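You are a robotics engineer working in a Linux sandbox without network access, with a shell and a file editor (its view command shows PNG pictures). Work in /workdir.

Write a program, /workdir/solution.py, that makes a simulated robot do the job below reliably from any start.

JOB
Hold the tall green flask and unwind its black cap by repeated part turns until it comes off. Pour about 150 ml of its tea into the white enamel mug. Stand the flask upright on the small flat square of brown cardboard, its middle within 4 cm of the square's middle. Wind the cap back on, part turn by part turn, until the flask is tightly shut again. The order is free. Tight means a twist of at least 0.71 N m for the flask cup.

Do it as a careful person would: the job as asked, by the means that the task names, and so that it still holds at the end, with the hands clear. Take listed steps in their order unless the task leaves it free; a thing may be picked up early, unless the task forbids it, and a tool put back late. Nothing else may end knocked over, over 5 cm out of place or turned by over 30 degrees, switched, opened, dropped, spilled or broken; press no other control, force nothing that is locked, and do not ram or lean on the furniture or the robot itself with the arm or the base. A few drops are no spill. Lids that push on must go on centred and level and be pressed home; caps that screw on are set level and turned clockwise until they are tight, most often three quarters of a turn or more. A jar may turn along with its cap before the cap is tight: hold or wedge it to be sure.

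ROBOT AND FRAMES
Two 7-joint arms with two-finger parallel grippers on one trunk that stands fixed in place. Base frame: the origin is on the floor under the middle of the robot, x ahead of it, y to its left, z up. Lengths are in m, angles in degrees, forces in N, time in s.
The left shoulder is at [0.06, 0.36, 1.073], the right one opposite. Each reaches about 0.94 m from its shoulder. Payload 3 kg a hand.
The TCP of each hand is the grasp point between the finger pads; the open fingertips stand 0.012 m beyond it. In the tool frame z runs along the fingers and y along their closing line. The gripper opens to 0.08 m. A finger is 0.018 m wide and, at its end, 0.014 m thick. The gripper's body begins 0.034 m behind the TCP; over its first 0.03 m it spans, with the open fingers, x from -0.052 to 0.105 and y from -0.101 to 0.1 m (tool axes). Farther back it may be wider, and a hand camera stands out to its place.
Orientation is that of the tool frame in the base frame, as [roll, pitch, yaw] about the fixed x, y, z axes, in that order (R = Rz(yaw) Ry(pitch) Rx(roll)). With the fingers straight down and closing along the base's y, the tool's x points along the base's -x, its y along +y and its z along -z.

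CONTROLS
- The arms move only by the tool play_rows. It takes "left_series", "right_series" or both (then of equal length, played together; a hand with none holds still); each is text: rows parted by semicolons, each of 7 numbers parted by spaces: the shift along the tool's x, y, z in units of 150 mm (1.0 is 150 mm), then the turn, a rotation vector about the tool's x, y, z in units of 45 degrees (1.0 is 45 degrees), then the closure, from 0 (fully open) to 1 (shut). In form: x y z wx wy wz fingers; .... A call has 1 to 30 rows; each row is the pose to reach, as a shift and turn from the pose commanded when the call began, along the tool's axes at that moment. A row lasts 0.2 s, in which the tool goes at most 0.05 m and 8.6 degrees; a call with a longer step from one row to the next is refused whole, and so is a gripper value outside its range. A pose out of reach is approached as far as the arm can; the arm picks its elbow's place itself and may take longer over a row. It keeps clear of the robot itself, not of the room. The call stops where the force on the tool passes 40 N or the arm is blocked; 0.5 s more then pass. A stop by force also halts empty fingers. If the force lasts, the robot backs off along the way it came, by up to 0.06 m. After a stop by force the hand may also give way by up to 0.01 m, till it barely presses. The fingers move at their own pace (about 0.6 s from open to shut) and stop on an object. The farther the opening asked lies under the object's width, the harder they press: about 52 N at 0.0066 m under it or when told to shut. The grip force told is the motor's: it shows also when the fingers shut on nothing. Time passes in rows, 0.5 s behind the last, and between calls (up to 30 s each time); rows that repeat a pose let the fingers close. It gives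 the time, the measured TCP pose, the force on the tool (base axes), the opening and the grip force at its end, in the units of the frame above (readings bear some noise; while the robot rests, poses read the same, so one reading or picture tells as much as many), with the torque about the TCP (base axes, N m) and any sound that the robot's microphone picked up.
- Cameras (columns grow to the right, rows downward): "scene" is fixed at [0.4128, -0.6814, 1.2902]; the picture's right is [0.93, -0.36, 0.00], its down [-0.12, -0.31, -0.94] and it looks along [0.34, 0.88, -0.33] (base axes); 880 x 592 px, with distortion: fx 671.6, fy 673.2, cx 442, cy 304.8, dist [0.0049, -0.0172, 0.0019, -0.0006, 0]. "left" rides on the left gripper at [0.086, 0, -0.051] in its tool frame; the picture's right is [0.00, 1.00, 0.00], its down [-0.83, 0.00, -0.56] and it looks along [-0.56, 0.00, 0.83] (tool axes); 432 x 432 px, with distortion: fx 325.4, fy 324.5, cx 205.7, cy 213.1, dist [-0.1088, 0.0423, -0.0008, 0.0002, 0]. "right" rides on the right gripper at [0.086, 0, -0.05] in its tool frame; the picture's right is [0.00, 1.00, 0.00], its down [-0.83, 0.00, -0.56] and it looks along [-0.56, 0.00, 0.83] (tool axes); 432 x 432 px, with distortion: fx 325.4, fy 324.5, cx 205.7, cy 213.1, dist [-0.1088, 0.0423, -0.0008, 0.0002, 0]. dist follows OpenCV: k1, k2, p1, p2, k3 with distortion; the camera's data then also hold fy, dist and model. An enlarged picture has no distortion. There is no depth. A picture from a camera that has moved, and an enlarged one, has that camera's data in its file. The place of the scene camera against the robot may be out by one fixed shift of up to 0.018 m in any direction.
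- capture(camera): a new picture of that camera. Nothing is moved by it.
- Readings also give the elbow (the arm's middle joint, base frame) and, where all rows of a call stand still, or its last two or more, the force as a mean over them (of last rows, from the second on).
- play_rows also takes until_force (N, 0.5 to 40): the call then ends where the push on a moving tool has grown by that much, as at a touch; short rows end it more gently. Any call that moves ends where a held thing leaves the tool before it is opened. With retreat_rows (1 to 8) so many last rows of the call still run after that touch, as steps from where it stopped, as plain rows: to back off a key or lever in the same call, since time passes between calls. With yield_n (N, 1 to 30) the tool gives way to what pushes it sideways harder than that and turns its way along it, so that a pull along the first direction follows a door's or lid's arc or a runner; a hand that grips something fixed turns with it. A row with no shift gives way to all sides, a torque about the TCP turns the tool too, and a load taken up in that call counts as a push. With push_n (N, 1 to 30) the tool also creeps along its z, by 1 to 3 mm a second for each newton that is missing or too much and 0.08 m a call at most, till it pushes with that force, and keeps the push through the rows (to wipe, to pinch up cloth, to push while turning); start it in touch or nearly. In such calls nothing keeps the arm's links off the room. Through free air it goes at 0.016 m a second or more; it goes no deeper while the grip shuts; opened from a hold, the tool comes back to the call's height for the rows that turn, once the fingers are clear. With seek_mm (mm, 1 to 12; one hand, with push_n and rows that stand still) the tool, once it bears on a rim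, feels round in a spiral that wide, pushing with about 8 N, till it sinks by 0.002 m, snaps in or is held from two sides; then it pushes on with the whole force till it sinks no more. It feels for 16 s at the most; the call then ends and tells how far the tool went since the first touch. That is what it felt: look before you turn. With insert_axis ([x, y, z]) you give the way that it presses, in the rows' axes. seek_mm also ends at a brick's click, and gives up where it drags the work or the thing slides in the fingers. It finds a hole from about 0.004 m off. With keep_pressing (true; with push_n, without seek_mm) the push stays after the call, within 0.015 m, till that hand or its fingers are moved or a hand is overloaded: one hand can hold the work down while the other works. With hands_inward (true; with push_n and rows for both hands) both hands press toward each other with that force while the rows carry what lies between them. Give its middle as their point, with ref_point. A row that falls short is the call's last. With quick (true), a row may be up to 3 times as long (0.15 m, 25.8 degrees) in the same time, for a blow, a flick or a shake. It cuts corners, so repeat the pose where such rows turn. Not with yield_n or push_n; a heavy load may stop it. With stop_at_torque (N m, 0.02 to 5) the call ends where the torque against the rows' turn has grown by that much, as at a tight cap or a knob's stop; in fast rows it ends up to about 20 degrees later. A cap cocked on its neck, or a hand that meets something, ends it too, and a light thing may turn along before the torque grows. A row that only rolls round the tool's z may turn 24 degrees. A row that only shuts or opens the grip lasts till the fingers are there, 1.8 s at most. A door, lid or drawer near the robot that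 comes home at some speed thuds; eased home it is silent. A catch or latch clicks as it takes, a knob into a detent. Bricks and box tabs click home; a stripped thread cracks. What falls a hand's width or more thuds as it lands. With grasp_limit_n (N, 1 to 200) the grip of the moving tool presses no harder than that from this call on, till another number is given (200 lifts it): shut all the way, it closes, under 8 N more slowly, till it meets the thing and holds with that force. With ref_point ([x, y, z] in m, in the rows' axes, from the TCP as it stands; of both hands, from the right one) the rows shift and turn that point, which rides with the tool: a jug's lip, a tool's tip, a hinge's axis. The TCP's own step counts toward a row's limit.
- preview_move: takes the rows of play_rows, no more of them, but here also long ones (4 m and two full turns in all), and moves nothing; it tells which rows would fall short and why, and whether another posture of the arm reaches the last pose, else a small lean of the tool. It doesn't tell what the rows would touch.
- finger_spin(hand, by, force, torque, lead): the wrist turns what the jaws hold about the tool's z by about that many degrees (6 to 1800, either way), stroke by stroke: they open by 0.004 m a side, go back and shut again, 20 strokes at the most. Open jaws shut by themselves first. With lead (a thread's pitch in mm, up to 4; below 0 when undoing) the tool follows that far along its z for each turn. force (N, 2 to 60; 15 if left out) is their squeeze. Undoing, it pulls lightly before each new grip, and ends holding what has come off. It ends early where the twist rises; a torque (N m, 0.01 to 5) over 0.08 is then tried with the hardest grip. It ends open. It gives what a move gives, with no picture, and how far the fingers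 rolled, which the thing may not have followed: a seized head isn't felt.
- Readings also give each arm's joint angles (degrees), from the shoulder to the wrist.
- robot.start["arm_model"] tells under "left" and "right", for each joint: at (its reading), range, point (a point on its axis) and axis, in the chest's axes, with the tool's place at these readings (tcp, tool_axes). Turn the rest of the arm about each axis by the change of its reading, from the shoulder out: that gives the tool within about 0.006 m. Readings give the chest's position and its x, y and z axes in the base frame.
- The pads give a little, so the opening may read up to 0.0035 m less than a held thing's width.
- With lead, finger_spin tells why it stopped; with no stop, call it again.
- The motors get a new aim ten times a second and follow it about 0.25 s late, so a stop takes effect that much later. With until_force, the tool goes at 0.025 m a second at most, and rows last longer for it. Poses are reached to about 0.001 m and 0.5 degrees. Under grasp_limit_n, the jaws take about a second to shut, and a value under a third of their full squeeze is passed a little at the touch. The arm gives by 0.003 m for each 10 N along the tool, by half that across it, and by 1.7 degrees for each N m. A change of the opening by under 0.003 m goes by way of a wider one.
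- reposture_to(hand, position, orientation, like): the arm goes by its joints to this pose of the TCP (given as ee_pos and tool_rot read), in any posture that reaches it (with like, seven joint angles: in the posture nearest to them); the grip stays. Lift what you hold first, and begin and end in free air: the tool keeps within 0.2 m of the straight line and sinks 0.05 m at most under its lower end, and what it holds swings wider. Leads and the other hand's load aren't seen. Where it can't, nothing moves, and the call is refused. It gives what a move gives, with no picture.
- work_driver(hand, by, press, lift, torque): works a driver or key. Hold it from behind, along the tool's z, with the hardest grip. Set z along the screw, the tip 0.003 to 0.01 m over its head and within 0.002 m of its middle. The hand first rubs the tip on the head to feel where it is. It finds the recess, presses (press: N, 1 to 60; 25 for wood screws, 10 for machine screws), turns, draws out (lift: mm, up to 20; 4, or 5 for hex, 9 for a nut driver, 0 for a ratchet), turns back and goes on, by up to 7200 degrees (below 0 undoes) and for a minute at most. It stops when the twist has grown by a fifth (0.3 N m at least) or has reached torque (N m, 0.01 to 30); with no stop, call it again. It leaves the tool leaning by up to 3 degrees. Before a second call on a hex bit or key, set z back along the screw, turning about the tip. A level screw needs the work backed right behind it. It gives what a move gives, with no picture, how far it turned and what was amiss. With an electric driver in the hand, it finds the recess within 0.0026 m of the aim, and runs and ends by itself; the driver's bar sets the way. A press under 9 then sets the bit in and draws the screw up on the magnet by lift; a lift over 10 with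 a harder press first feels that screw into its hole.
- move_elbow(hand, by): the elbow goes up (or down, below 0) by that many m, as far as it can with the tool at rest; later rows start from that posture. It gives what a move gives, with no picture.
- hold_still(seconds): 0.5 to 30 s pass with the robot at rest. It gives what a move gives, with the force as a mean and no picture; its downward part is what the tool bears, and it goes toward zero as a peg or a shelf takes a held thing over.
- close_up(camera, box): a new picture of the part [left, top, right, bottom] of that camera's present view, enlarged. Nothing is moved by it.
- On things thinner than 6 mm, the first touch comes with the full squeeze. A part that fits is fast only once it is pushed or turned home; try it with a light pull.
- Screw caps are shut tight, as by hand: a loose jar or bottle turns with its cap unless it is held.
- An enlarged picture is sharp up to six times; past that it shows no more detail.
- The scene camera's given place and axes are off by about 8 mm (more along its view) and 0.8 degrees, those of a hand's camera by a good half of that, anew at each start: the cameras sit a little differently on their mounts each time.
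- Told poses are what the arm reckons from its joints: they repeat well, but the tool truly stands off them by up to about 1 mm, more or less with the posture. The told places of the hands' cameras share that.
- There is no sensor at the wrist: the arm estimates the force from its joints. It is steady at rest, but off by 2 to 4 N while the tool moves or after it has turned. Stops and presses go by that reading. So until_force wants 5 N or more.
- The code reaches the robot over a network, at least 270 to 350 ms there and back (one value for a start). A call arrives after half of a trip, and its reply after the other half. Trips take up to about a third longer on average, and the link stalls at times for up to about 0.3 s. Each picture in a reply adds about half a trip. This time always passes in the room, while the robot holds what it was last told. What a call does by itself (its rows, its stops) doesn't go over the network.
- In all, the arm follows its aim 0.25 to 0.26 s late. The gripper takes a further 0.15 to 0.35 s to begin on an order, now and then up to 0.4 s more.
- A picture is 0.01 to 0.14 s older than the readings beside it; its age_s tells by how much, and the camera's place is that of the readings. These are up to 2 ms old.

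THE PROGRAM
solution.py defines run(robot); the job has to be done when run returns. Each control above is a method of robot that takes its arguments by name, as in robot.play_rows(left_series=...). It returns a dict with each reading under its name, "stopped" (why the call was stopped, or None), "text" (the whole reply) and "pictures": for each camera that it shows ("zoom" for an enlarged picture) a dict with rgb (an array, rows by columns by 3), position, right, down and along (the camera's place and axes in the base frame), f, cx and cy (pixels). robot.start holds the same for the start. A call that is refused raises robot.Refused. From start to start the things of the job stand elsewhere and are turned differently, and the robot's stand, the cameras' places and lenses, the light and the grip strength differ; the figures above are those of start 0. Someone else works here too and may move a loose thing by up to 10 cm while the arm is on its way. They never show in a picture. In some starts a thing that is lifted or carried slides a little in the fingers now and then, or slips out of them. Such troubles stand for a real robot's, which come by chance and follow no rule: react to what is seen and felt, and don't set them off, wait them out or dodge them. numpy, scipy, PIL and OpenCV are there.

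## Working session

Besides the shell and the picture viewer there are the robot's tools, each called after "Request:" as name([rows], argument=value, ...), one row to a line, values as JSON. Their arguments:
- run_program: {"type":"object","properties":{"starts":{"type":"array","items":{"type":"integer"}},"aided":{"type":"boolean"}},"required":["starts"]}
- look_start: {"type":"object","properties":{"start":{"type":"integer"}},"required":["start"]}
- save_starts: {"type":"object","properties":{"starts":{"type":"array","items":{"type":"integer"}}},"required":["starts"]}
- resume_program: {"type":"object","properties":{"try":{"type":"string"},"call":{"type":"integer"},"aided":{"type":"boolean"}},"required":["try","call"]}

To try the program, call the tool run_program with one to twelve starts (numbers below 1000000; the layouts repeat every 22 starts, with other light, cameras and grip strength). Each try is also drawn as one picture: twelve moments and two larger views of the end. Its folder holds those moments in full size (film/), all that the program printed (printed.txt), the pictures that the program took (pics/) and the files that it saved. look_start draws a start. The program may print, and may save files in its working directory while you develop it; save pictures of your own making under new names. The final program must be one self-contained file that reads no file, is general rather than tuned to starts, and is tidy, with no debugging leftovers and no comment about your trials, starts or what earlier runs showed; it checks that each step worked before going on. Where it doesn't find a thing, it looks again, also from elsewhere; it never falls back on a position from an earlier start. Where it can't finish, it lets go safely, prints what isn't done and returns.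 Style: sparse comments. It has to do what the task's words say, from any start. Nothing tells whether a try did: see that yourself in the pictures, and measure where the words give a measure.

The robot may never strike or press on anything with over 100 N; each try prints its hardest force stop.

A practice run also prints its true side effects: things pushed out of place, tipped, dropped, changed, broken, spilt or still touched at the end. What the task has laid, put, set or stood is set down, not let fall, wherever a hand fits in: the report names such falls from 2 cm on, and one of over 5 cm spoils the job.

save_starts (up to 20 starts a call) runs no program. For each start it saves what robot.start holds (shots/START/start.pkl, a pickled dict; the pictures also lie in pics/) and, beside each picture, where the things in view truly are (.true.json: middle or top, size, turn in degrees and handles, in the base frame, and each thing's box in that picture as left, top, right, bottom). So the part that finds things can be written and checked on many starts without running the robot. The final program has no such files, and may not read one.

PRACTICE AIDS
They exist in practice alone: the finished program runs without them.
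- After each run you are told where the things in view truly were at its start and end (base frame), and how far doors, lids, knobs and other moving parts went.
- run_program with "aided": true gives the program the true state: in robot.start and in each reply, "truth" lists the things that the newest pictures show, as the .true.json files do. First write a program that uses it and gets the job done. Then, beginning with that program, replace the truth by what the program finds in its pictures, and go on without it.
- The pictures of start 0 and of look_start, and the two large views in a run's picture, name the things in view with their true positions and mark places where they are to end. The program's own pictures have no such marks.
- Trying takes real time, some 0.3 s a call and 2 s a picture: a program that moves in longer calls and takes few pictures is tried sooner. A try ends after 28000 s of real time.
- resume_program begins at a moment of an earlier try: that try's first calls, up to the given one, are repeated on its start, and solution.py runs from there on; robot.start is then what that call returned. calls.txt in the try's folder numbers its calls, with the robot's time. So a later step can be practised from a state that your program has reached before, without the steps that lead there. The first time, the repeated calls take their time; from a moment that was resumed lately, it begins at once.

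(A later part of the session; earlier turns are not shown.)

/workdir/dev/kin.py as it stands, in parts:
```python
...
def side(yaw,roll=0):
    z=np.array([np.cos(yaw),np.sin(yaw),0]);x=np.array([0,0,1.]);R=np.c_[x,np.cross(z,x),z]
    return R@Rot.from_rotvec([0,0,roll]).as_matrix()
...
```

```bash
cd /workdir/dev && cat > base.py <<'E'
import numpy as np, cv2, pickle
from scipy.spatial.transform import Rotation as Rot
np.set_printoptions(precision=4,suppress=True,linewidth=200)
E
sed -n '4,31p' kin.py >> base.py && cat >> base.py <<'E'
def down(yaw):
    return Rot.from_euler('z',yaw).as_matrix()@np.diag([-1.,1,-1])
class Rig:
    def __init__(s,robot):
        s.robot=robot; s.now=dict(robot.start); s.closure={h:(0. if s.now[h+'_gripper_force']<5 else 1.) for h in('left','right')}
    def call(s,name,show=True,**kw):
        r=getattr(s.robot,name)(**kw); s.now.update(r)
        if show:
            print('>>',name,{k:v for k,v in kw.items() if 'series' not in k},'stopped',r['stopped'],list(r.get('pictures',{})))
            hs=[h for h in('left','right') if h+'_series' in kw or kw.get('hand')==h] or ['left','right']
            for h in hs:
                if h+'_ee_pos' in r: print('  ',h[0],r['time'],r[h+'_ee_pos'],r[h+'_tool_rot'],'F',r[h+'_wrist_force'],'T',r[h+'_ft_torque'],'gap',r[h+'_finger_gap'],r[h+'_gripper_force'],r[h+'_joint angles'])
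            x=[l for l in r['text'].split('\n') if not l.startswith(('left_','right_','chest','time:','truth'))]
            if x: print('   TEXT',' | '.join(x)[:900])
        return r
    def pose(s,h):
        return np.array(s.now[h+'_ee_pos']),Rot.from_euler('xyz',s.now[h+'_tool_rot'],degrees=True).as_matrix()
    def play(s,h,poses,**kw):
        for i in range(0,len(poses),30):
            p,R=s.pose(h)
            rows=[' '.join('%.5f'%v for v in np.r_[R.T@(a-p)/0.15,Rot.from_matrix(R.T@B).as_rotvec(degrees=True)/45,s.closure[h]]) for a,B in poses[i:i+30]]
            r=s.call('play_rows',**{h+'_series':';'.join(rows)},**kw)
            if r['stopped']: break
        return r
    def move(s,h,p1,R1=None,step=0.03,turn=7,**kw):
        p,R=s.pose(h); p1=np.array(p1)
        R1=R if R1 is None else R1
        w=Rot.from_matrix(R.T@R1).as_rotvec()
        n=int(max(1,np.ceil(np.linalg.norm(p1-p)/step),np.ceil(np.degrees(np.linalg.norm(w))/turn)))
        return s.play(h,[(p+(p1-p)*t,R@Rot.from_rotvec(w*t).as_matrix()) for t in np.arange(1,n+1)/n],**kw)
    def grip(s,h,c,**kw):
        s.closure[h]=c
        return s.play(h,[s.pose(h)]*2,**kw)
    def repost(s,h,p,R,like):
        return s.call('reposture_to',hand=h,position=[float(v) for v in p],orientation=[float(v) for v in Rot.from_matrix(R).as_euler('xyz',degrees=True)],like=[float(v) for v in like])
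    def cap(s,c): return s.call('capture',show=False,camera=c)['pictures'][c]
    def zoom(s,c,box): return s.call('close_up',show=False,camera=c,box=[int(v) for v in box])['pictures']['zoom']
def proj(pic,P):
    d=np.array(P)-pic['position']
    return np.array([pic['cx']+pic['f']*(d@pic['right'])/(d@pic['along']),pic['cy']+pic['f']*(d@pic['down'])/(d@pic['along'])])
Z=np.array([0,0,1.])
E
cat > e1.py <<'E'
def run(robot):
    g=Rig(robot)
    print(robot.start['truth'])
    F=np.array([0.633,-0.114,0.95]); psi=np.radians(65); R=side(psi)
    sc=robot.start['pictures']['scene']; u,v=proj(sc,F+[0,0,0.0]); box=[u-160,v-150,u+160,v+150]
    g.zoom('scene',box)
    g.repost('right',F-0.16*R[:,2]+0.1*Z,R,[-30,25,40,130,105,60,15])
    g.cap('right');g.cap('scene')
    g.move('right',F-0.1*R[:,2],R)
    g.cap('right')
    g.move('right',F-0.005*R[:,2],R,step=0.01,until_force=8)
    r=g.call('capture',camera='scene'); print(r.get('truth'))
    g.grip('right',1)
    g.zoom('scene',box)
    g.move('left',[F[0],F[1],1.16],down(psi))
    g.cap('left')
    g.move('left',[F[0],F[1],1.042],down(psi),step=0.015,until_force=8)
    g.grip('left',1)
    r=g.call('capture',camera='scene'); print(r.get('truth'))
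    g.cap('left')
E
cat base.py e1.py > ../solution.py
```

```text
(no output)
```

Request:
run_program(starts=[1], aided=true)

```text
start 1: the program ran to its end; ended at 28 s after 16 calls; force stops 0; side effects: flask is still touched; flask/cap is still touched; picture: runs/003_start1/film.png
truly, at the start (base frame, m): vacuum flask middle [0.633, -0.114, 0.926], turned 175.0 degrees; enamel mug middle [0.813, -0.135, 0.841], turned 0.0 degrees; cardboard scrap middle [0.858, -0.018, 0.802], turned 8.0 degrees; flask cup middle [0.633, -0.114, 1.032], turned 175.0 degrees
truly, at the end (base frame, m): vacuum flask middle [0.633, -0.114, 0.927], turned 175.0 degrees; enamel mug middle [0.813, -0.135, 0.841], turned 0.0 degrees; cardboard scrap middle [0.858, -0.018, 0.802], turned 8.0 degrees; flask cup middle [0.633, -0.114, 1.032], turned 175.0 degrees; grey tongue panel middle [0.699, -0.24, 0.801], its own corners [[0.77, -0.266, 0.801], [0.77, -0.214, 0.801], [0.641, -0.206, 0.801], [0.641, -0.274, 0.801]], 100% lying open; grey tongue panel middle [0.7, -0.335, 0.801], its own corners [[0.772, -0.354, 0.801], [0.767, -0.302, 0.801], [0.638, -0.308, 0.801], [0.645, -0.375, 0.801]], 100% lying open; lot card middle [0.86, -0.2, 0.8], turned -90.0 degrees; open plastic bag middle [0.777, 0.167, 0.824]; grey tongue panel middle [0.7, -0.43, 0.801], its own corners [[0.774, -0.441, 0.801], [0.763, -0.39, 0.801], [0.635, -0.41, 0.801], [0.649, -0.475, 0.801]], 100% lying open; middle top drawer middle [0.784, 0.04, 0.664], slid to 0.0 (shut 0.0, open 0.33); rubber stamp middle [0.98, -0.245, 0.839], turned -90.0 degrees; right top drawer middle [0.785, -0.38, 0.664], slid to 0.0 (shut 0.0, open 0.33); ink pad middle [0.96, -0.36, 0.808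], turned 0.0 degrees
truly, parts that move: right top drawer slides from 0 (shut) to 330 (open) mm: 0 at the start, 0 to 0 on the way, 0 at the end; middle top drawer slides from 0 (shut) to 330 (open) mm: 0 at the start, 0 to 0 on the way, 0 at the end
acuum flask', 'centre': [0.633, -0.114, 0.927], 'size': [0.076, 0.076, 0.253], 'yaw': 175.0, 'tilt': 0, 'foot_top_z': [0.8, 1.053]}, {'name': 'enamel mug', 'centre': [0.813, -0.135, 0.841], 'size': [0.118, 0.086, 0.08], 'yaw': 0.0, 'tilt': 1, 'foot_top_z': [0.8, 0.881], 'handles': [[0.869, -0.135, 0.852]]}, {'name': 'cardboard scrap', 'centre': [0.858, -0.018, 0.802], 'size': [0.1, 0.075, 0.004], 'yaw': 8.0, 'tilt': 0, 'foot_top_z': [0.8, 0.804]}, {'name': 'flask cup', 'centre': [0.633, -0.114, 1.032], 'size': [0.074, 0.072, 0.066], 'yaw': 175.0, 'tilt': 0, 'foot_top_z': [0.999, 1.065]}, {'name': 'grey tongue panel', 'centre': [0.699, -0.24, 0.801], 'corners': [[0.77, -0.214, 0.801], [0.641, -0.206, 0.801], [0.641, -0.274, 0.801], [0.77, -0.266, 0.801]], 'top_z': 0.801, 'own_corners': [[0.77, -0.266, 0.801], [0.77, -0.214, 0.801], [0.641, -0.206, 0.801], [0.641, -0.274, 0.801]], 'lies_open': 1.0}, {'name': 'grey tongue panel', 'centre': [0.7, -0.335, 0.801], 'corners': [[0.767, -0.302, 0.801], [0.638, -0.308, 0.801], [0.645, -0.375, 0.801], [0.772, -0.354, 0.801]], 'top_z': 0.801, 'own_corners': [[0.772, -0.354, 0.801], [0.767, -0.302, 0.801], [0.638, -0.308, 0.801], [0.645, -0.375, 0.801]], 'lies_open': 1.0}, {'name': 'lot card', 'centre': [0.86, -0.2, 0.8], 'size': [0.127, 0.076, 0.001], 'yaw': -90.0, 'tilt': 0, 'foot_top_z': [0.8, 0.801]}, {'name': 'open plastic bag', 'centre': [0.777, 0.167, 0.824], 'corners': [[0.889, 0.235, 0.802], [0.671, 0.235, 0.805], [0.67, 0.095, 0.802], [0.888, 0.096, 0.811]], 'top_z': 0.91},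 {'name': 'grey tongue panel', 'centre': [0.7, -0.43, 0.801], 'corners': [[0.763, -0.39, 0.801], [0.635, -0.41, 0.801], [0.649, -0.475, 0.801], [0.774, -0.441, 0.801]], 'top_z': 0.801, 'own_corners': [[0.774, -0.441, 0.801], [0.763, -0.39, 0.801], [0.635, -0.41, 0.801], [0.649, -0.475, 0.801]], 'lies_open': 1.0}, {'name': 'middle top drawer', 'centre': [0.784, 0.04, 0.664], 'handles': [[0.591, 0.04, 0.698]], 'moves': 'slides', 'axis': [-1.0, 0.0, 0.0], 'now': 0.0, 'shut_open': [0.0, 0.33]}, {'name': 'rubber stamp', 'centre': [0.98, -0.245, 0.839], 'size': [0.062, 0.03, 0.078], 'yaw': -90.0, 'tilt': 0, 'foot_top_z': [0.8, 0.878]}, {'name': 'right top drawer', 'centre': [0.785, -0.38, 0.664], 'handles': [[0.591, -0.38, 0.698]], 'moves': 'slides', 'axis': [-1.0, 0.0, 0.0], 'now': 0.0, 'shut_open': [0.0, 0.33]}, {'name': 'ink pad', 'centre': [0.96, -0.36, 0.808], 'size': [0.11, 0.144, 0.016], 'yaw': 0.0, 'tilt': 0, 'foot_top_z': [0.8, 0.816]}]
```

```bash
cd /workdir; ls runs/003_start1 runs/003_start1/*/; grep -v "^\[{" runs/003_start1/printed.txt | cut -c1-500; cat runs/003_start1/calls.txt | cut -c1-120
```

```text
runs/003_start1:
calls.txt
film
film.png
pics
printed.txt
solution.py

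runs/003_start1/film/:
00_0s.png
01_5s.png
02_5s.png
03_12s.png
04_12s.png
05_12s.png
06_18s.png
07_18s.png
08_24s.png
09_27s.png
10_27s.png
11_28s.png

runs/003_start1/pics/:
000_left.json
000_left.png
000_right.json
000_right.png
000_scene.json
000_scene.png
001_zoom.json
001_zoom.png
003_right.json
003_right.png
004_scene.json
004_scene.png
006_right.json
006_right.png
009_scene.json
009_scene.png
011_zoom.json
011_zoom.png
014_left.json
014_left.png
018_scene.json
018_scene.png
019_left.json
019_left.png
>> reposture_to {'hand': 'right', 'position': [0.5653810781214881, -0.259009245925864, 1.05], 'orientation': [-115.00000000000003, -90.0, 0.0], 'like': [-30.0, 25.0, 40.0, 130.0, 105.0, 60.0, 15.0]} stopped None []
   r 3.8 [0.5657, -0.2593, 1.0502] [77.4, -89.8, 167.6] F [-3.0, -5.5, 0.6] T [0.12, 0.49, 0.01] gap 0.0799 0.1 [-15.9, 1.1, 5.9, 143.4, 102.3, 81.3, 34.3]
>> play_rows {} stopped None []
   r 6.5 [0.5901, -0.2042, 0.9506] [-70.4, -89.8, -44.5] F [-2.5, -6.6, 0.0] T [0.16, 0.3, 0.08] gap 0.0799 0.0 [-11.6, 18.7, 9.2, 136.9, 109.2, 78.6, 22.3]
   TEXT right joints allow a turn about the tool's z of: [90.0, -230.0]
>> play_rows {'until_force': 8} stopped None []
   r 11.8 [0.6309, -0.119, 0.9491] [-96.7, -89.7, -18.2] F [0.0, -1.2, 1.2] T [-0.27, -0.12, 0.02] gap 0.0799 0.0 [-5.0, 24.5, 14.2, 127.7, 117.5, 70.5, 22.4]
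   TEXT right joints allow a turn about the tool's z of: [100.0, -230.0]
>> capture {'camera': 'scene'} stopped None ['scene']
   TEXT taken
>> play_rows {} stopped None []
   r 14.5 [0.6307, -0.1185, 0.9492] [-168.3, -89.8, 53.4] F [0.0, -1.4, 1.3] T [-0.14, -0.19, 0.01] gap 0.0729 53.0 [-4.9, 24.3, 14.2, 127.7, 117.5, 70.2, 22.2]
   TEXT right joints allow a turn about the tool's z of: [100.0, -230.0]
>> play_rows {} stopped None []
   l 18.2 [0.6326, -0.1139, 1.1603] [-180.0, -0.2, -114.7] F [0.4, 1.1, -0.6] T [0.01, 0.25, 0.14] gap 0.0799 0.1 [35.7, 48.6, 11.0, 32.0, -8.1, 99.8, 106.8]
   TEXT left joints allow a turn about the tool's z of: [320.0, -10.0]
>> play_rows {'until_force': 8} stopped None []
   l 24.3 [0.6334, -0.1143, 1.0419] [-179.9, 0.2, -115.5] F [-1.1, -1.0, 1.9] T [0.04, -0.2, 0.1] gap 0.0799 0.1 [32.6, 39.7, 11.1, 65.2, -7.5, 75.7, 107.5]
   TEXT left joints allow a turn about the tool's z of: [330.0, -10.0]
>> play_rows {} stopped None []
   l 26.3 [0.6332, -0.1135, 1.042] [180.0, 0.3, -115.5] F [-1.3, -0.6, 0.9] T [0.12, -0.25, 0.0] gap 0.0728 52.5 [32.5, 39.5, 11.0, 65.5, -7.5, 75.7, 107.4]
   TEXT left joints allow a turn about the tool's z of: [330.0, -10.0]
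>> capture {'camera': 'scene'} stopped None ['scene']
   TEXT taken
1 0.2 s close_up
2 3.8 s reposture_to
3 4.2 s capture
4 4.7 s capture
5 6.5 s play_rows
6 6.9 s capture
7 11.8 s play_rows
8 12.2 s capture
9 14.5 s play_rows
10 14.9 s close_up
11 18.2 s play_rows
12 18.6 s capture
13 24.3 s play_rows
14 26.3 s play_rows
15 26.6 s capture
16 27.1 s capture
```

View /workdir/runs/003_start1/film.png

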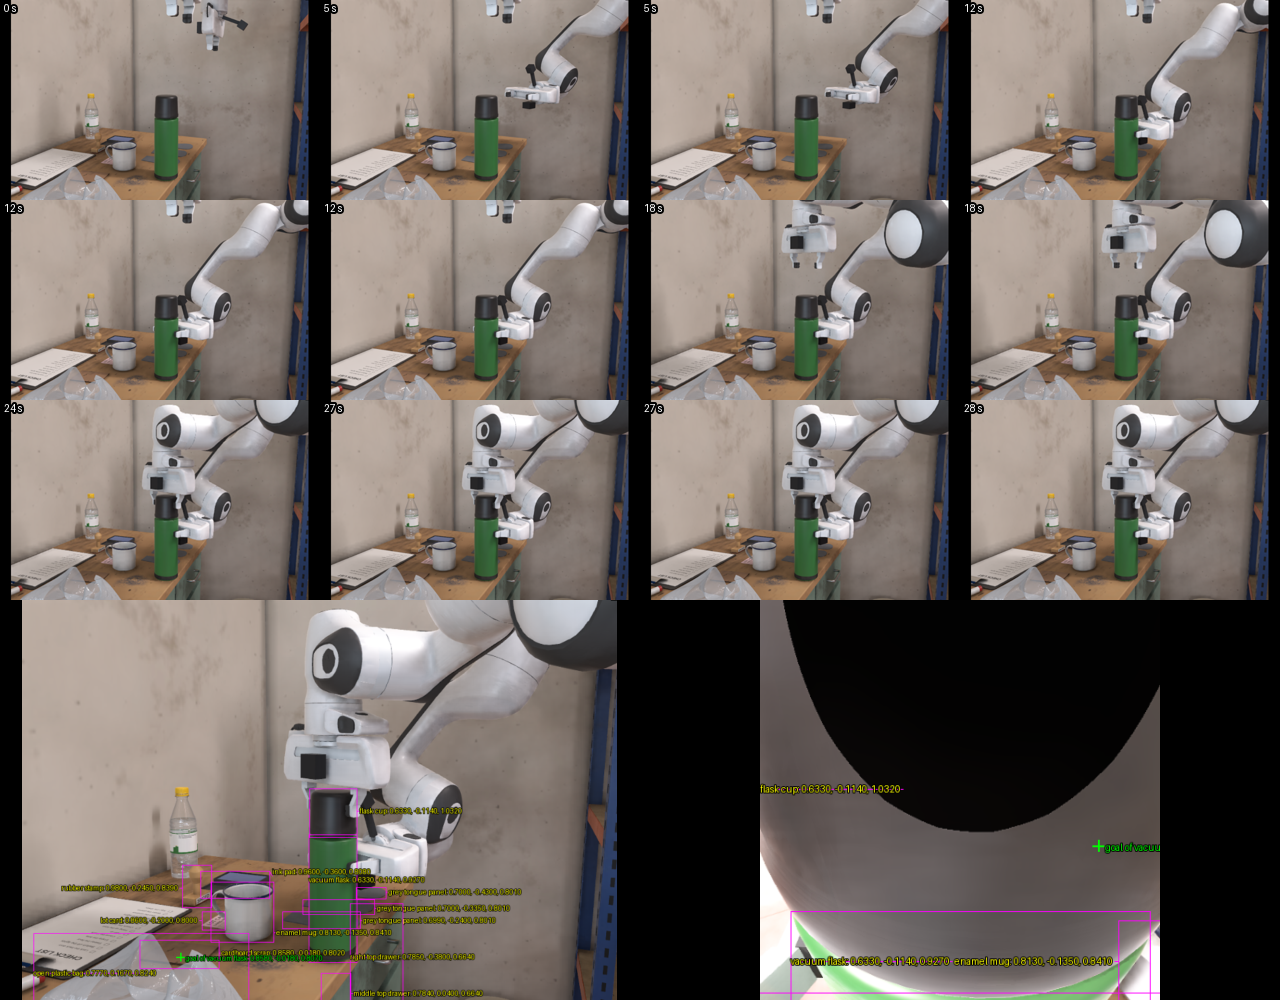

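```bash
cd /workdir && cat > dev/mont.py <<'E'
import sys,glob
from PIL import Image,ImageDraw
out=sys.argv[1]; cols=int(sys.argv[2]); h=int(sys.argv[3]); fs=[]
for a in sys.argv[4:]: fs+=sorted(glob.glob(a))
ims=[Image.open(f).convert('RGB') for f in fs]
ims=[i.resize((round(i.width*h/i.height),h),Image.LANCZOS) for i in ims]
for i,f in zip(ims,fs): ImageDraw.Draw(i).text((3,3),'/'.join(p for p in f.split('/')[-3:] if p not in('pics','runs','film')),fill=(255,255,0))
rows=[ims[i:i+cols] for i in range(0,len(ims),cols)]
W=Image.new('RGB',(max(sum(i.width for i in r) for r in rows),h*len(rows)))
for y,r in enumerate(rows):
    x=0
    for i in r: W.paste(i,(x,y*h)); x+=i.width
W.save(out); print(W.size)
E
R=runs/003_start1/pics; python3 dev/mont.py pics/a.png 3 432 $R/003_right.png $R/006_right.png $R/011_zoom.png $R/014_left.png $R/019_left.png $R/001_zoom.png; cat $R/011_zoom.json; python3 -c "
from PIL import Image; print(Image.open('$R/011_zoom.png').size)"
```

```text
(1512, 864)
{"position": [0.348, 0.6735, 1.1827], "right": [-0.932, -0.3625, 0.0], "down": [-0.0544, 0.1399, -0.9887], "along": [0.3584, -0.9214, -0.1501], "f": 1574.2, "cx": 404.4, "cy": 105.4, "age_s": 0.076}(880, 587)
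```

View /workdir/pics/a.png

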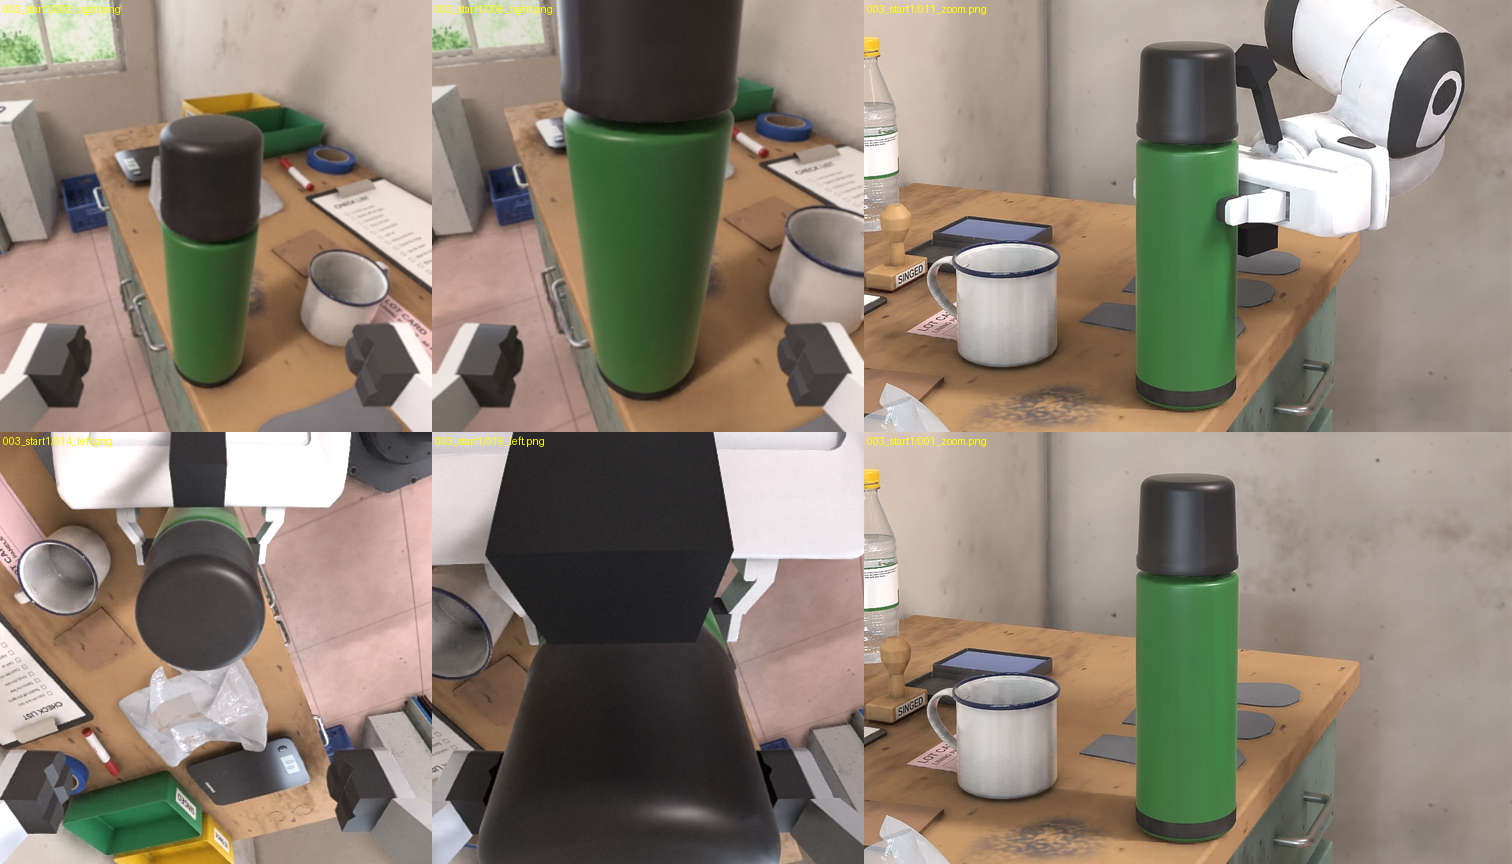

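```bash
cd /workdir/dev && cat >> base.py <<'E'
import warnings; warnings.filterwarnings('ignore')
def truth(g,cam='scene',names=('vacuum flask','flask cup')):
    r=g.call('capture',show=False,camera=cam)
    for t in r.get('truth') or []:
        if t['name'] in names: print('   TRUE',{k:v for k,v in t.items() if k not in('size','box')})
def rows(g,h,rs,**kw):
    g.closure[h]=rs[-1][6]
    return g.call('play_rows',**{h+'_series':';'.join(' '.join('%.5f'%v for v in np.array(r)/[.15,.15,.15,45,45,45,1]) for r in rs)},**kw)
E
cat > e2.py <<'E'
def run(robot):
    g=Rig(robot)
    F=np.array([0.633,-0.114,0.95]); psi=np.radians(65)
    g.grip('left',0)
    g.move('left',[F[0],F[1],1.12])
    g.move('left',[F[0],F[1],1.12],down(psi-np.radians(110)),turn=8)
    g.move('left',[F[0],F[1],1.12],down(psi-np.radians(220)),turn=8)
    g.move('left',[F[0],F[1],1.045],down(psi-np.radians(220)),step=0.015)
    g.grip('left',1)
    for i in range(8):
        if i==0:
            for k in range(4): rows(g,'left',[[0,0,0,0,0,-2.5,1]])
            rows(g,'left',[[0,0,0,0,0,-a*70/4,1] for a in range(1,5)])
        else: rows(g,'left',[[0,0,0,0,0,-a*20,1] for a in range(1,5)])
        truth(g)
        f0=g.now['left_wrist_force'][2]
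        rows(g,'left',[[0,0,-0.003,0,0,0,1]]*3)
        if f0-g.now['left_wrist_force'][2]<3: break
        rows(g,'left',[[0,0,0.003,0,0,0,1],[0,0,0.003,0,0,0,0]]+[[0,0,0.003,0,0,a*20,0] for a in range(1,5)]+[[0,0,0.003,0,0,80,1]])
    truth(g)
E
cat base.py e2.py > ../solution.py
```

```text
(no output)
```

Request:
resume_program(try="003_start1", call=16, aided=true)

```text
start 1: the program ran to its end; ended at 88 s after 34 calls; force stops 0; side effects: flask is still touched; flask/cap is still touched; picture: runs/004_start1/film.png
truly, at the start (base frame, m): vacuum flask middle [0.633, -0.114, 0.926], turned 175.0 degrees; enamel mug middle [0.813, -0.135, 0.841], turned 0.0 degrees; cardboard scrap middle [0.858, -0.018, 0.802], turned 8.0 degrees; flask cup middle [0.633, -0.114, 1.032], turned 175.0 degrees
truly, at the end (base frame, m): vacuum flask middle [0.633, -0.114, 0.926], turned 175.0 degrees; enamel mug middle [0.813, -0.135, 0.841], turned 0.0 degrees; cardboard scrap middle [0.858, -0.018, 0.802], turned 8.0 degrees; flask cup middle [0.633, -0.114, 1.039], turned -64.0 degrees; grey tongue panel middle [0.699, -0.24, 0.801], its own corners [[0.77, -0.266, 0.801], [0.77, -0.214, 0.801], [0.641, -0.206, 0.801], [0.641, -0.274, 0.801]], 100% lying open; grey tongue panel middle [0.7, -0.335, 0.801], its own corners [[0.772, -0.354, 0.801], [0.767, -0.302, 0.801], [0.638, -0.308, 0.801], [0.645, -0.375, 0.801]], 100% lying open; lot card middle [0.86, -0.2, 0.8], turned -90.0 degrees; open plastic bag middle [0.777, 0.167, 0.824]; grey tongue panel middle [0.7, -0.43, 0.801], its own corners [[0.774, -0.441, 0.801], [0.763, -0.39, 0.801], [0.635, -0.41, 0.801], [0.649, -0.475, 0.801]], 100% lying open; middle top drawer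 middle [0.784, 0.04, 0.664], slid to 0.0 (shut 0.0, open 0.33); rubber stamp middle [0.98, -0.245, 0.839], turned -90.0 degrees; right top drawer middle [0.785, -0.38, 0.664], slid to 0.0 (shut 0.0, open 0.33); ink pad middle [0.96, -0.36, 0.808], turned 0.0 degrees
truly, parts that move: right top drawer slides from 0 (shut) to 330 (open) mm: 0 at the start, 0 to 0 on the way, 0 at the end; middle top drawer slides from 0 (shut) to 330 (open) mm: 0 at the start, 0 to 0 on the way, 0 at the end
.0, 105.0] F [-3.8, -1.5, -2.5] T [-0.06, -0.69, -0.32] gap 0.0725 53.4 [22.5, 41.9, 27.4, 64.3, -18.1, 77.8, -27.4]
   TEXT left joints allow a turn about the tool's z of: [190.0, -150.0]
>> play_rows {} stopped None []
   l 76.4 [0.6331, -0.1139, 1.0456] [-179.9, -0.2, 24.9] F [-1.6, -3.2, 4.0] T [0.05, -0.63, -0.24] gap 0.0729 52.9 [15.4, 45.3, 40.3, 64.1, -28.1, 79.6, -103.4]
   TEXT left joints allow a turn about the tool's z of: [110.0, -230.0]
>> play_rows {} stopped None []
   l 78.0 [0.6332, -0.1138, 1.046] [-179.9, -0.1, 105.5] F [-1.4, -1.5, 6.1] T [-0.02, -0.5, -0.22] gap 0.0729 52.7 [22.6, 42.0, 27.3, 64.3, -18.3, 77.8, -26.9]
   TEXT left joints allow a turn about the tool's z of: [190.0, -150.0]
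   TRUE {'name': 'vacuum flask', 'centre': [0.633, -0.114, 0.926], 'yaw': 175.0, 'tilt': 0, 'foot_top_z': [0.8, 1.053]}
   TRUE {'name': 'flask cup', 'centre': [0.633, -0.114, 1.036], 'yaw': -143.0, 'tilt': 0, 'foot_top_z': [1.003, 1.069]}
>> play_rows {} stopped None []
   l 80.0 [0.633, -0.1138, 1.048] [-179.9, -0.1, 105.2] F [-0.6, -1.8, 1.5] T [-0.08, -0.33, -0.29] gap 0.0729 52.9 [22.5, 42.0, 27.4, 64.1, -18.3, 78.0, -27.2]
   TEXT left joints allow a turn about the tool's z of: [190.0, -150.0]
>> play_rows {} stopped None []
   l 84.0 [0.6331, -0.1139, 1.0455] [-179.8, 0.2, 25.2] F [-2.2, -2.7, 3.4] T [0.01, -0.63, -0.28] gap 0.0731 53.7 [15.3, 45.7, 40.6, 63.5, -28.1, 80.1, -103.2]
   TEXT left joints allow a turn about the tool's z of: [110.0, -230.0]
>> play_rows {} stopped None []
   l 85.7 [0.6329, -0.1141, 1.0455] [-179.8, 0.1, 105.1] F [-1.4, -1.5, 3.2] T [-0.15, -0.61, -0.25] gap 0.0731 53.6 [22.2, 42.0, 27.8, 64.6, -18.4, 77.6, -27.1]
   TEXT left joints allow a turn about the tool's z of: [190.0, -150.0]
   TRUE {'name': 'vacuum flask', 'centre': [0.633, -0.114, 0.926], 'yaw': 175.0, 'tilt': 0, 'foot_top_z': [0.8, 1.053]}
   TRUE {'name': 'flask cup', 'centre': [0.633, -0.114, 1.036], 'yaw': -64.0, 'tilt': 0, 'foot_top_z': [1.003, 1.069]}
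>> play_rows {} stopped None []
   l 87.6 [0.6329, -0.1141, 1.0486] [-179.8, 0.1, 104.9] F [-1.9, -1.5, 1.2] T [-0.13, -0.63, -0.32] gap 0.0731 53.1 [22.3, 42.0, 27.9, 64.1, -18.5, 78.0, -27.3]
   TEXT left joints allow a turn about the tool's z of: [190.0, -150.0]
   TRUE {'name': 'vacuum flask', 'centre': [0.633, -0.114, 0.926], 'yaw': 175.0, 'tilt': 0, 'foot_top_z': [0.8, 1.053]}
   TRUE {'name': 'flask cup', 'centre': [0.633, -0.114, 1.039], 'yaw': -64.0, 'tilt': 0, 'foot_top_z': [1.006, 1.072]}
```

```bash
cd /workdir; grep -v "joints allow a turn about the tool's z of: [^|]*$" runs/004_start1/printed.txt | grep -v "vacuum\|stopped None \[\]" | sed 's/ \[[^]]*\]$//' | cut -c1-220
```

```text
   l 29.2 [0.6333, -0.1134, 1.0422] [-180.0, 0.3, -115.5] F [-0.9, -2.1, 0.1] T [0.23, -0.2, -0.04] gap 0.0799 0.1
   l 30.6 [0.6329, -0.1144, 1.1199] [-179.9, 0.2, -115.5] F [1.1, 0.2, 0.1] T [-0.06, 0.09, -0.2] gap 0.0799 0.0
   l 34.3 [0.6332, -0.1136, 1.1198] [180.0, 0.0, 134.9] F [-3.4, -1.7, 1.9] T [-0.14, -0.67, -0.18] gap 0.0799 0.0
   l 38.0 [0.6331, -0.1143, 1.1196] [180.0, 0.0, 25.2] F [-3.6, -3.9, 2.8] T [0.22, -0.89, -0.19] gap 0.0799 0.1
   l 39.8 [0.6326, -0.1141, 1.0451] [-179.9, 0.0, 25.3] F [-2.2, -4.4, 5.6] T [0.22, -0.58, -0.15] gap 0.0799 0.1
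   l 42.0 [0.6329, -0.1142, 1.0459] [-179.9, 0.0, 24.9] F [-2.1, -4.9, 5.6] T [0.23, -0.51, -0.29] gap 0.0722 52.5
   l 43.0 [0.6326, -0.1142, 1.0459] [-179.9, 0.0, 26.2] F [-3.2, -3.1, 5.1] T [0.09, -0.57, -1.0] gap 0.0722 52.8
   l 44.1 [0.6329, -0.1144, 1.0459] [-179.9, 0.0, 27.7] F [-5.3, -4.0, 4.5] T [0.09, -0.62, -1.66] gap 0.0722 52.7
   l 45.1 [0.6327, -0.1143, 1.0459] [-180.0, 0.0, 30.3] F [-2.8, -4.5, 3.7] T [0.2, -0.63, -1.7] gap 0.0722 52.8
   l 46.2 [0.6328, -0.1143, 1.0459] [-179.9, 0.0, 32.9] F [-3.8, -4.1, 2.2] T [0.18, -0.61, -1.67] gap 0.0722 52.6
   l 47.9 [0.633, -0.1138, 1.0467] [-179.8, -0.1, 105.2] F [-3.8, -3.6, 4.2] T [0.1, -0.58, -0.23] gap 0.0722 52.3
   TRUE {'name': 'flask cup', 'centre': [0.633, -0.114, 1.033], 'yaw': -104.0, 'tilt': 0, 'foot_top_z': [1.0, 1.066]}
   l 49.9 [0.6331, -0.1137, 1.0467] [-179.8, -0.1, 105.2] F [-2.3, -3.9, -2.4] T [0.09, -0.55, -0.27] gap 0.0722 52.5
   l 53.5 [0.6326, -0.1137, 1.0454] [-179.9, 0.3, 25.0] F [-2.2, -5.2, 2.7] T [0.13, -0.74, -0.18] gap 0.0715 52.5
   l 55.1 [0.633, -0.1141, 1.0465] [-179.8, 0.2, 105.3] F [-3.9, -1.7, 3.9] T [0.15, -0.72, -0.36] gap 0.0715 52.8
   TRUE {'name': 'flask cup', 'centre': [0.633, -0.114, 1.034], 'yaw': -24.0, 'tilt': 0, 'foot_top_z': [1.001, 1.067]}
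   l 57.0 [0.6331, -0.114, 1.0465] [-179.8, 0.2, 105.1] F [-3.5, -2.5, -3.3] T [0.02, -0.82, -0.34] gap 0.0715 52.9
   l 61.2 [0.6329, -0.114, 1.0455] [-179.8, -0.1, 25.2] F [-0.8, -3.1, 3.3] T [0.13, -0.53, -0.27] gap 0.0718 53.2
   l 62.8 [0.6328, -0.1138, 1.0462] [-179.8, -0.1, 105.4] F [-3.2, -2.4, 5.5] T [-0.01, -0.73, -0.19] gap 0.0718 53.1
   TRUE {'name': 'flask cup', 'centre': [0.633, -0.114, 1.035], 'yaw': 56.0, 'tilt': 0, 'foot_top_z': [1.001, 1.068]}
   l 64.9 [0.6328, -0.1138, 1.0463] [-179.8, -0.1, 105.2] F [-2.5, -3.4, -1.8] T [0.04, -0.75, -0.18] gap 0.0718 52.5
   l 68.8 [0.6333, -0.1136, 1.0457] [-179.8, 0.1, 24.9] F [-2.6, -4.1, 2.7] T [0.12, -0.77, -0.32] gap 0.0725 53.2
   l 70.5 [0.6327, -0.1134, 1.0466] [-179.8, 0.1, 105.1] F [-4.0, -1.2, 5.2] T [0.0, -0.78, -0.37] gap 0.0725 53.0
   TRUE {'name': 'flask cup', 'centre': [0.633, -0.114, 1.035], 'yaw': 136.0, 'tilt': 0, 'foot_top_z': [1.002, 1.069]}
   l 72.5 [0.633, -0.1138, 1.0467] [-179.8, 0.0, 105.0] F [-3.8, -1.5, -2.5] T [-0.06, -0.69, -0.32] gap 0.0725 53.4
   l 76.4 [0.6331, -0.1139, 1.0456] [-179.9, -0.2, 24.9] F [-1.6, -3.2, 4.0] T [0.05, -0.63, -0.24] gap 0.0729 52.9
   l 78.0 [0.6332, -0.1138, 1.046] [-179.9, -0.1, 105.5] F [-1.4, -1.5, 6.1] T [-0.02, -0.5, -0.22] gap 0.0729 52.7
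   TRUE {'name': 'flask cup', 'centre': [0.633, -0.114, 1.036], 'yaw': -143.0, 'tilt': 0, 'foot_top_z': [1.003, 1.069]}
   l 80.0 [0.633, -0.1138, 1.048] [-179.9, -0.1, 105.2] F [-0.6, -1.8, 1.5] T [-0.08, -0.33, -0.29] gap 0.0729 52.9
   l 84.0 [0.6331, -0.1139, 1.0455] [-179.8, 0.2, 25.2] F [-2.2, -2.7, 3.4] T [0.01, -0.63, -0.28] gap 0.0731 53.7
   l 85.7 [0.6329, -0.1141, 1.0455] [-179.8, 0.1, 105.1] F [-1.4, -1.5, 3.2] T [-0.15, -0.61, -0.25] gap 0.0731 53.6
   TRUE {'name': 'flask cup', 'centre': [0.633, -0.114, 1.036], 'yaw': -64.0, 'tilt': 0, 'foot_top_z': [1.003, 1.069]}
   l 87.6 [0.6329, -0.1141, 1.0486] [-179.8, 0.1, 104.9] F [-1.9, -1.5, 1.2] T [-0.13, -0.63, -0.32] gap 0.0731 53.1
   TRUE {'name': 'flask cup', 'centre': [0.633, -0.114, 1.039], 'yaw': -64.0, 'tilt': 0, 'foot_top_z': [1.006, 1.072]}
```

```bash
cd /workdir/dev && cat >> base.py <<'E'
def pour_pose(M,psi,th,top=0.104,rn=0.025,back=0.015):
    R=side(psi,th); d=side(psi)[:,1]
    lip=np.array([top,rn,0.005])
    pts=np.array([[top-0.253,0.037,0.005],[-0.03,0.101,-0.05]])
    low=((pts-lip)@R.T)[:,2].min()
    lz=max(0.815-low,0.905)
    L=np.array([M[0],M[1],lz])-back*d
    return L-R@lip,R
def zoomat(g,cam,P,half):
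    pic=g.cap(cam); u,v=proj(pic,P); w=half*pic['f']/((np.array(P)-pic['position'])@pic['along'])
    H,W=pic['rgb'].shape[:2]
    box=[max(0,u-w),max(0,v-w),min(W,u+w),min(H,v+w)]
    g.zoom(cam,box); return box
E
cat > e3.py <<'E'
def run(robot):
    g=Rig(robot)
    F=np.array([0.633,-0.114,0.95]); M=np.array([0.813,-0.135,0.86])
    g.move('left',[F[0],F[1],1.14],step=0.015)
    zoomat(g,'scene',F+[0,0,0.12],0.09)
    g.cap('right')
    R=down(np.radians(-150))@Rot.from_euler('y',15,degrees=True).as_matrix()
    g.move('left',np.array([F[0],F[1],1.27])-R@[0.086,0,-0.051],R)
    zoomat(g,'left',F+[0,0,0.1],0.05)
    R=down(np.radians(-120))@Rot.from_euler('y',-5,degrees=True).as_matrix()
    g.move('left',np.array([0.80,-0.03,1.17])-R@[0.086,0,-0.051],R)
    box=zoomat(g,'left',M,0.065)
    g.move('right',g.pose('right')[0]+0.02*Z,step=0.01)
    g.call('hold_still',seconds=1)
    psi=np.radians(55)
    p,R=pour_pose(M,psi,np.radians(30))
    g.move('right',[0.66,-0.04,0.97],side(psi),step=0.02)
    g.move('right',p,R,step=0.02,turn=5)
    g.play('right',[pour_pose(M,psi,np.radians(a)) for a in range(34,51,4)])
    truth(g)
    for a in [55,60,65,70]:
        g.play('right',[pour_pose(M,psi,np.radians(b)) for b in np.linspace(a-4,a,5)])
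        g.call('hold_still',seconds=1)
        g.zoom('left',box)
    truth(g)
E
cat base.py e3.py > ../solution.py
```

```text
(no output)
```

Request:
resume_program(try="004_start1", call=34, aided=true)

```text
start 1: the program crashed; ended at 77 s after 15 calls; force stops 4, the hardest at 60 N; side effects: flask is still touched; flask/cap is still touched; picture: runs/005_start1/film.png
truly, at the start (base frame, m): vacuum flask middle [0.633, -0.114, 0.926], turned 175.0 degrees; enamel mug middle [0.813, -0.135, 0.841], turned 0.0 degrees; cardboard scrap middle [0.858, -0.018, 0.802], turned 8.0 degrees; flask cup middle [0.633, -0.114, 1.032], turned 175.0 degrees
truly, at the end (base frame, m): vacuum flask middle [0.685, -0.074, 0.963], turned 160.0 degrees; enamel mug middle [0.813, -0.135, 0.841], turned 0.0 degrees; cardboard scrap middle [0.858, -0.018, 0.802], turned 8.0 degrees; flask cup middle [0.673, -0.092, 1.069], turned -13.0 degrees; grey tongue panel middle [0.699, -0.24, 0.801], its own corners [[0.77, -0.266, 0.801], [0.77, -0.214, 0.801], [0.641, -0.206, 0.801], [0.641, -0.274, 0.801]], 100% lying open; lot card middle [0.86, -0.2, 0.8], turned -90.0 degrees; open plastic bag middle [0.777, 0.167, 0.824]; grey tongue panel middle [0.7, -0.335, 0.801], its own corners [[0.772, -0.354, 0.801], [0.767, -0.302, 0.801], [0.638, -0.308, 0.801], [0.645, -0.375, 0.801]], 100% lying open; middle top drawer middle [0.784, 0.04, 0.664], slid to 0.0 (shut 0.0, open 0.33); rubber stamp middle [0.98, -0.245, 0.839], turned -90.0 degrees; grey tongue panel middle [0.7, -0.43, 0.801], its own corners [[0.774, -0.441, 0.801], [0.763, -0.39, 0.801], [0.635, -0.41, 0.801], [0.649, -0.475, 0.801]], 100% lying open; clipboard middle [1.07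, -0.04, 0.809], turned 0.0 degrees; ink pad middle [0.96, -0.36, 0.808], turned 0.0 degrees; right top drawer middle [0.785, -0.38, 0.664], slid to 0.0 (shut 0.0, open 0.33)
truly, parts that move: middle top drawer slides from 0 (shut) to 330 (open) mm: 0 at the start, 0 to 0 on the way, 0 at the end; right top drawer slides from 0 (shut) to 330 (open) mm: 0 at the start, 0 to 0 on the way, 0 at the end
.7 [0.6565, -0.1127, 1.0976] [-177.9, -0.5, 37.5] F [-31.4, 7.9, 7.5] T [0.14, 0.14, -0.63] gap 0.0715 50.9 [30.2, 58.0, 30.4, 27.0, -26.5, 100.0, -99.0]
   r 72.7 [0.6389, -0.1224, 0.9969] [-10.4, -87.0, -105.3] F [26.9, -10.8, -14.7] T [0.8, 1.73, -0.35] gap 0.0738 52.9 [-6.1, 19.7, 14.9, 128.3, 118.7, 71.6, 26.0]
   TEXT stops so far: 2, the hardest at 60 N
>> play_rows {} stopped stopped in row 4 (right hand): the force on the tool passed its limit at 40 N (the readings are from after the stop); the commanded pose is now the measured one []
   r 74.3 [0.6509, -0.0996, 0.9882] [-25.3, -86.9, -95.0] F [6.2, 0.4, -3.4] T [-0.07, 0.29, -0.02] gap 0.0731 53.2 [-4.1, 21.7, 16.7, 126.6, 126.2, 67.4, 23.0]
   TEXT right joints allow a turn about the tool's z of: [100.0, -230.0] | stops so far: 3, the hardest at 60 N | stopped in row 4 (right hand): the force on the tool passed its limit at 40 N (the readings are from after the stop); the commanded pose is now the measured one
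>> play_rows {} stopped stopped in row 5 (right hand): the force on the tool passed its limit at 40 N (the readings are from after the stop); the commanded pose is now the measured one []
   r 76.0 [0.6787, -0.0832, 0.9792] [-68.3, -81.9, -53.1] F [-5.9, 1.0, -2.0] T [-0.36, -0.92, -0.14] gap 0.0748 47.2 [-2.9, 26.7, 17.6, 120.3, 127.9, 64.6, 28.3]
   TEXT right joints allow a turn about the tool's z of: [90.0, -240.0] | stops so far: 4, the hardest at 60 N | stopped in row 5 (right hand): the force on the tool passed its limit at 40 N (the readings are from after the stop); the commanded pose is now the measured one
Traceback (most recent call last):
  File "solution.py", line 112, in run
    g.play('right',[pour_pose(M,psi,np.radians(a)) for a in range(34,51,4)])
    ~~~~~~^^^^^^^^^^^^^^^^^^^^^^^^^^^^^^^^^^^^^^^^^^^^^^^^^^^^^^^^^^^^^^^^^^
  File "solution.py", line 53, in play
    r=s.call('play_rows',**{h+'_series':';'.join(rows)},**kw)
  File "solution.py", line 38, in call
    r=getattr(s.robot,name)(**kw); s.now.update(r)
Refused: row 1 steps farther than a row can; nothing moved
```

Request:
resume_program(try="004_start1", call=50, aided=true)

```text
start 1: the program ran to its end; ended at 127 s after 29 calls; force stops 0; side effects: flask tipped; flask is still touched; flask/cap is still touched; picture: runs/006_start1/film.png
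truly, at the start (base frame, m): vacuum flask middle [0.633, -0.114, 0.926], turned 175.0 degrees; enamel mug middle [0.813, -0.135, 0.841], turned 0.0 degrees; cardboard scrap middle [0.858, -0.018, 0.802], turned 8.0 degrees; flask cup middle [0.633, -0.114, 1.032], turned 175.0 degrees
truly, at the end (base frame, m): vacuum flask middle [0.695, -0.053, 0.913], turned -168.0 degrees; enamel mug middle [0.848, -0.133, 0.841], turned -10.0 degrees; cardboard scrap middle [0.858, -0.018, 0.802], turned 8.0 degrees; flask cup middle [0.62, -0.137, 1.171], turned -131.0 degrees; grey tongue panel middle [0.699, -0.24, 0.801], its own corners [[0.77, -0.266, 0.801], [0.77, -0.214, 0.801], [0.641, -0.206, 0.801], [0.641, -0.274, 0.801]], 100% lying open; lot card middle [0.86, -0.2, 0.8], turned -90.0 degrees; open plastic bag middle [0.777, 0.167, 0.824]; middle top drawer middle [0.784, 0.04, 0.664], slid to 0.0 (shut 0.0, open 0.33); grey tongue panel middle [0.7, -0.335, 0.801], its own corners [[0.772, -0.354, 0.801], [0.767, -0.302, 0.801], [0.638, -0.308, 0.801], [0.645, -0.375, 0.801]], 100% lying open; rubber stamp middle [0.98, -0.245, 0.839], turned -90.0 degrees; clipboard middle [1.07, -0.04, 0.809], turned 0.0 degrees; grey tongue panel middle [0.7, -0.43, 0.801], its own corners [[0.774, -0.441, 0.801], [0.763, -0.39, 0.801], [0.635, -0.41, 0.801], [0.649, -0.475, 0.801]], 100% lying open; right top drawer middle [0.785, -0.38, 0.664], slid to 0.0 (shut 0.0, open 0.33); marker pen middle [1.0, 0.2, 0.809], turned 80.0 degrees; ink pad middle [0.96, -0.36, 0.808], turned 0.0 degrees
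truly, parts that move: middle top drawer slides from 0 (shut) to 330 (open) mm: 0 at the start, 0 to 0 on the way, 0 at the end; right top drawer slides from 0 (shut) to 330 (open) mm: 0 at the start, 0 to 0 on the way, 0 at the end
stopped None []
   l 112.5 [0.6178, -0.138, 1.1805] [178.9, -10.1, 37.8] F [-4.4, -2.2, 3.9] T [-0.23, -0.87, -0.24] gap 0.0731 53.1 [37.2, 51.3, 25.8, 26.6, -30.8, 102.3, -95.8]
   r 112.5 [0.7165, -0.073, 0.9312] [-90.3, -34.8, -34.7] F [-1.9, -1.7, -4.0] T [-0.42, -0.23, -0.08] gap 0.0729 52.8 [-6.0, 37.2, 23.2, 110.6, 128.3, 56.4, 71.7]
>> play_rows {} stopped None []
   r 114.9 [0.7135, -0.0719, 0.922] [-89.9, -30.3, -35.0] F [-1.8, -2.6, -4.5] T [-0.41, -0.26, 0.02] gap 0.0729 52.6 [-6.6, 38.5, 23.7, 110.7, 128.5, 57.1, 74.7]
   TEXT right joints allow a turn about the tool's z of: [80.0, -320.0]
>> hold_still {'seconds': 1} stopped None []
   l 116.8 [0.6178, -0.138, 1.1805] [178.9, -10.1, 37.8] F [-3.1, -1.9, 3.4] T [-0.24, -0.67, -0.18] gap 0.0731 53.0 [37.2, 51.3, 25.8, 26.6, -30.8, 102.3, -95.8]
   r 116.8 [0.7137, -0.072, 0.9218] [-89.8, -29.8, -35.0] F [-1.8, -2.3, -4.1] T [-0.4, -0.14, 0.08] gap 0.0729 52.6 [-6.7, 38.5, 23.8, 110.7, 128.5, 57.1, 75.1]
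>> play_rows {} stopped None []
   r 119.2 [0.7122, -0.0707, 0.9192] [-90.3, -25.4, -35.2] F [-2.1, -2.1, -5.6] T [-0.41, -0.37, 0.02] gap 0.0729 52.2 [-7.1, 38.7, 24.6, 110.9, 129.1, 56.3, 78.8]
   TEXT right joints allow a turn about the tool's z of: [80.0, -320.0]
>> hold_still {'seconds': 1} stopped None []
   l 121.1 [0.6178, -0.138, 1.1805] [178.9, -10.1, 37.8] F [-2.9, -1.6, 3.6] T [-0.27, -0.66, -0.24] gap 0.0731 52.9 [37.2, 51.3, 25.8, 26.6, -30.8, 102.2, -95.8]
   r 121.1 [0.7122, -0.0707, 0.9191] [-90.3, -25.4, -35.2] F [-2.3, -1.9, -5.8] T [-0.38, -0.35, -0.04] gap 0.0729 52.4 [-7.1, 38.7, 24.5, 110.8, 129.0, 56.3, 78.8]
>> play_rows {} stopped None []
   r 123.5 [0.7103, -0.07, 0.92] [-90.0, -19.8, -35.0] F [-3.1, -1.3, -5.5] T [-0.33, -0.17, -0.23] gap 0.0729 52.8 [-8.0, 38.8, 25.5, 111.0, 128.5, 56.4, 84.2]
   TEXT right joints allow a turn about the tool's z of: [70.0, -330.0]
>> hold_still {'seconds': 1} stopped None []
   l 125.4 [0.6178, -0.138, 1.1805] [178.9, -10.1, 37.8] F [-2.2, -1.6, 3.3] T [-0.2, -0.51, -0.28] gap 0.0731 52.5 [37.2, 51.3, 25.8, 26.6, -30.8, 102.2, -95.8]
   r 125.4 [0.7101, -0.0693, 0.9204] [-90.0, -19.8, -35.0] F [-3.2, -1.4, -6.0] T [-0.29, -0.34, -0.2] gap 0.0729 52.7 [-7.9, 38.8, 25.5, 111.0, 128.6, 56.4, 84.2]
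   TRUE {'name': 'vacuum flask', 'centre': [0.695, -0.053, 0.913], 'yaw': -168.0, 'tilt': 70, 'foot_top_z': [0.824, 1.002]}
   TRUE {'name': 'flask cup', 'centre': [0.62, -0.137, 1.171], 'yaw': -131.0, 'tilt': 10, 'foot_top_z': [1.13, 1.212]}
```

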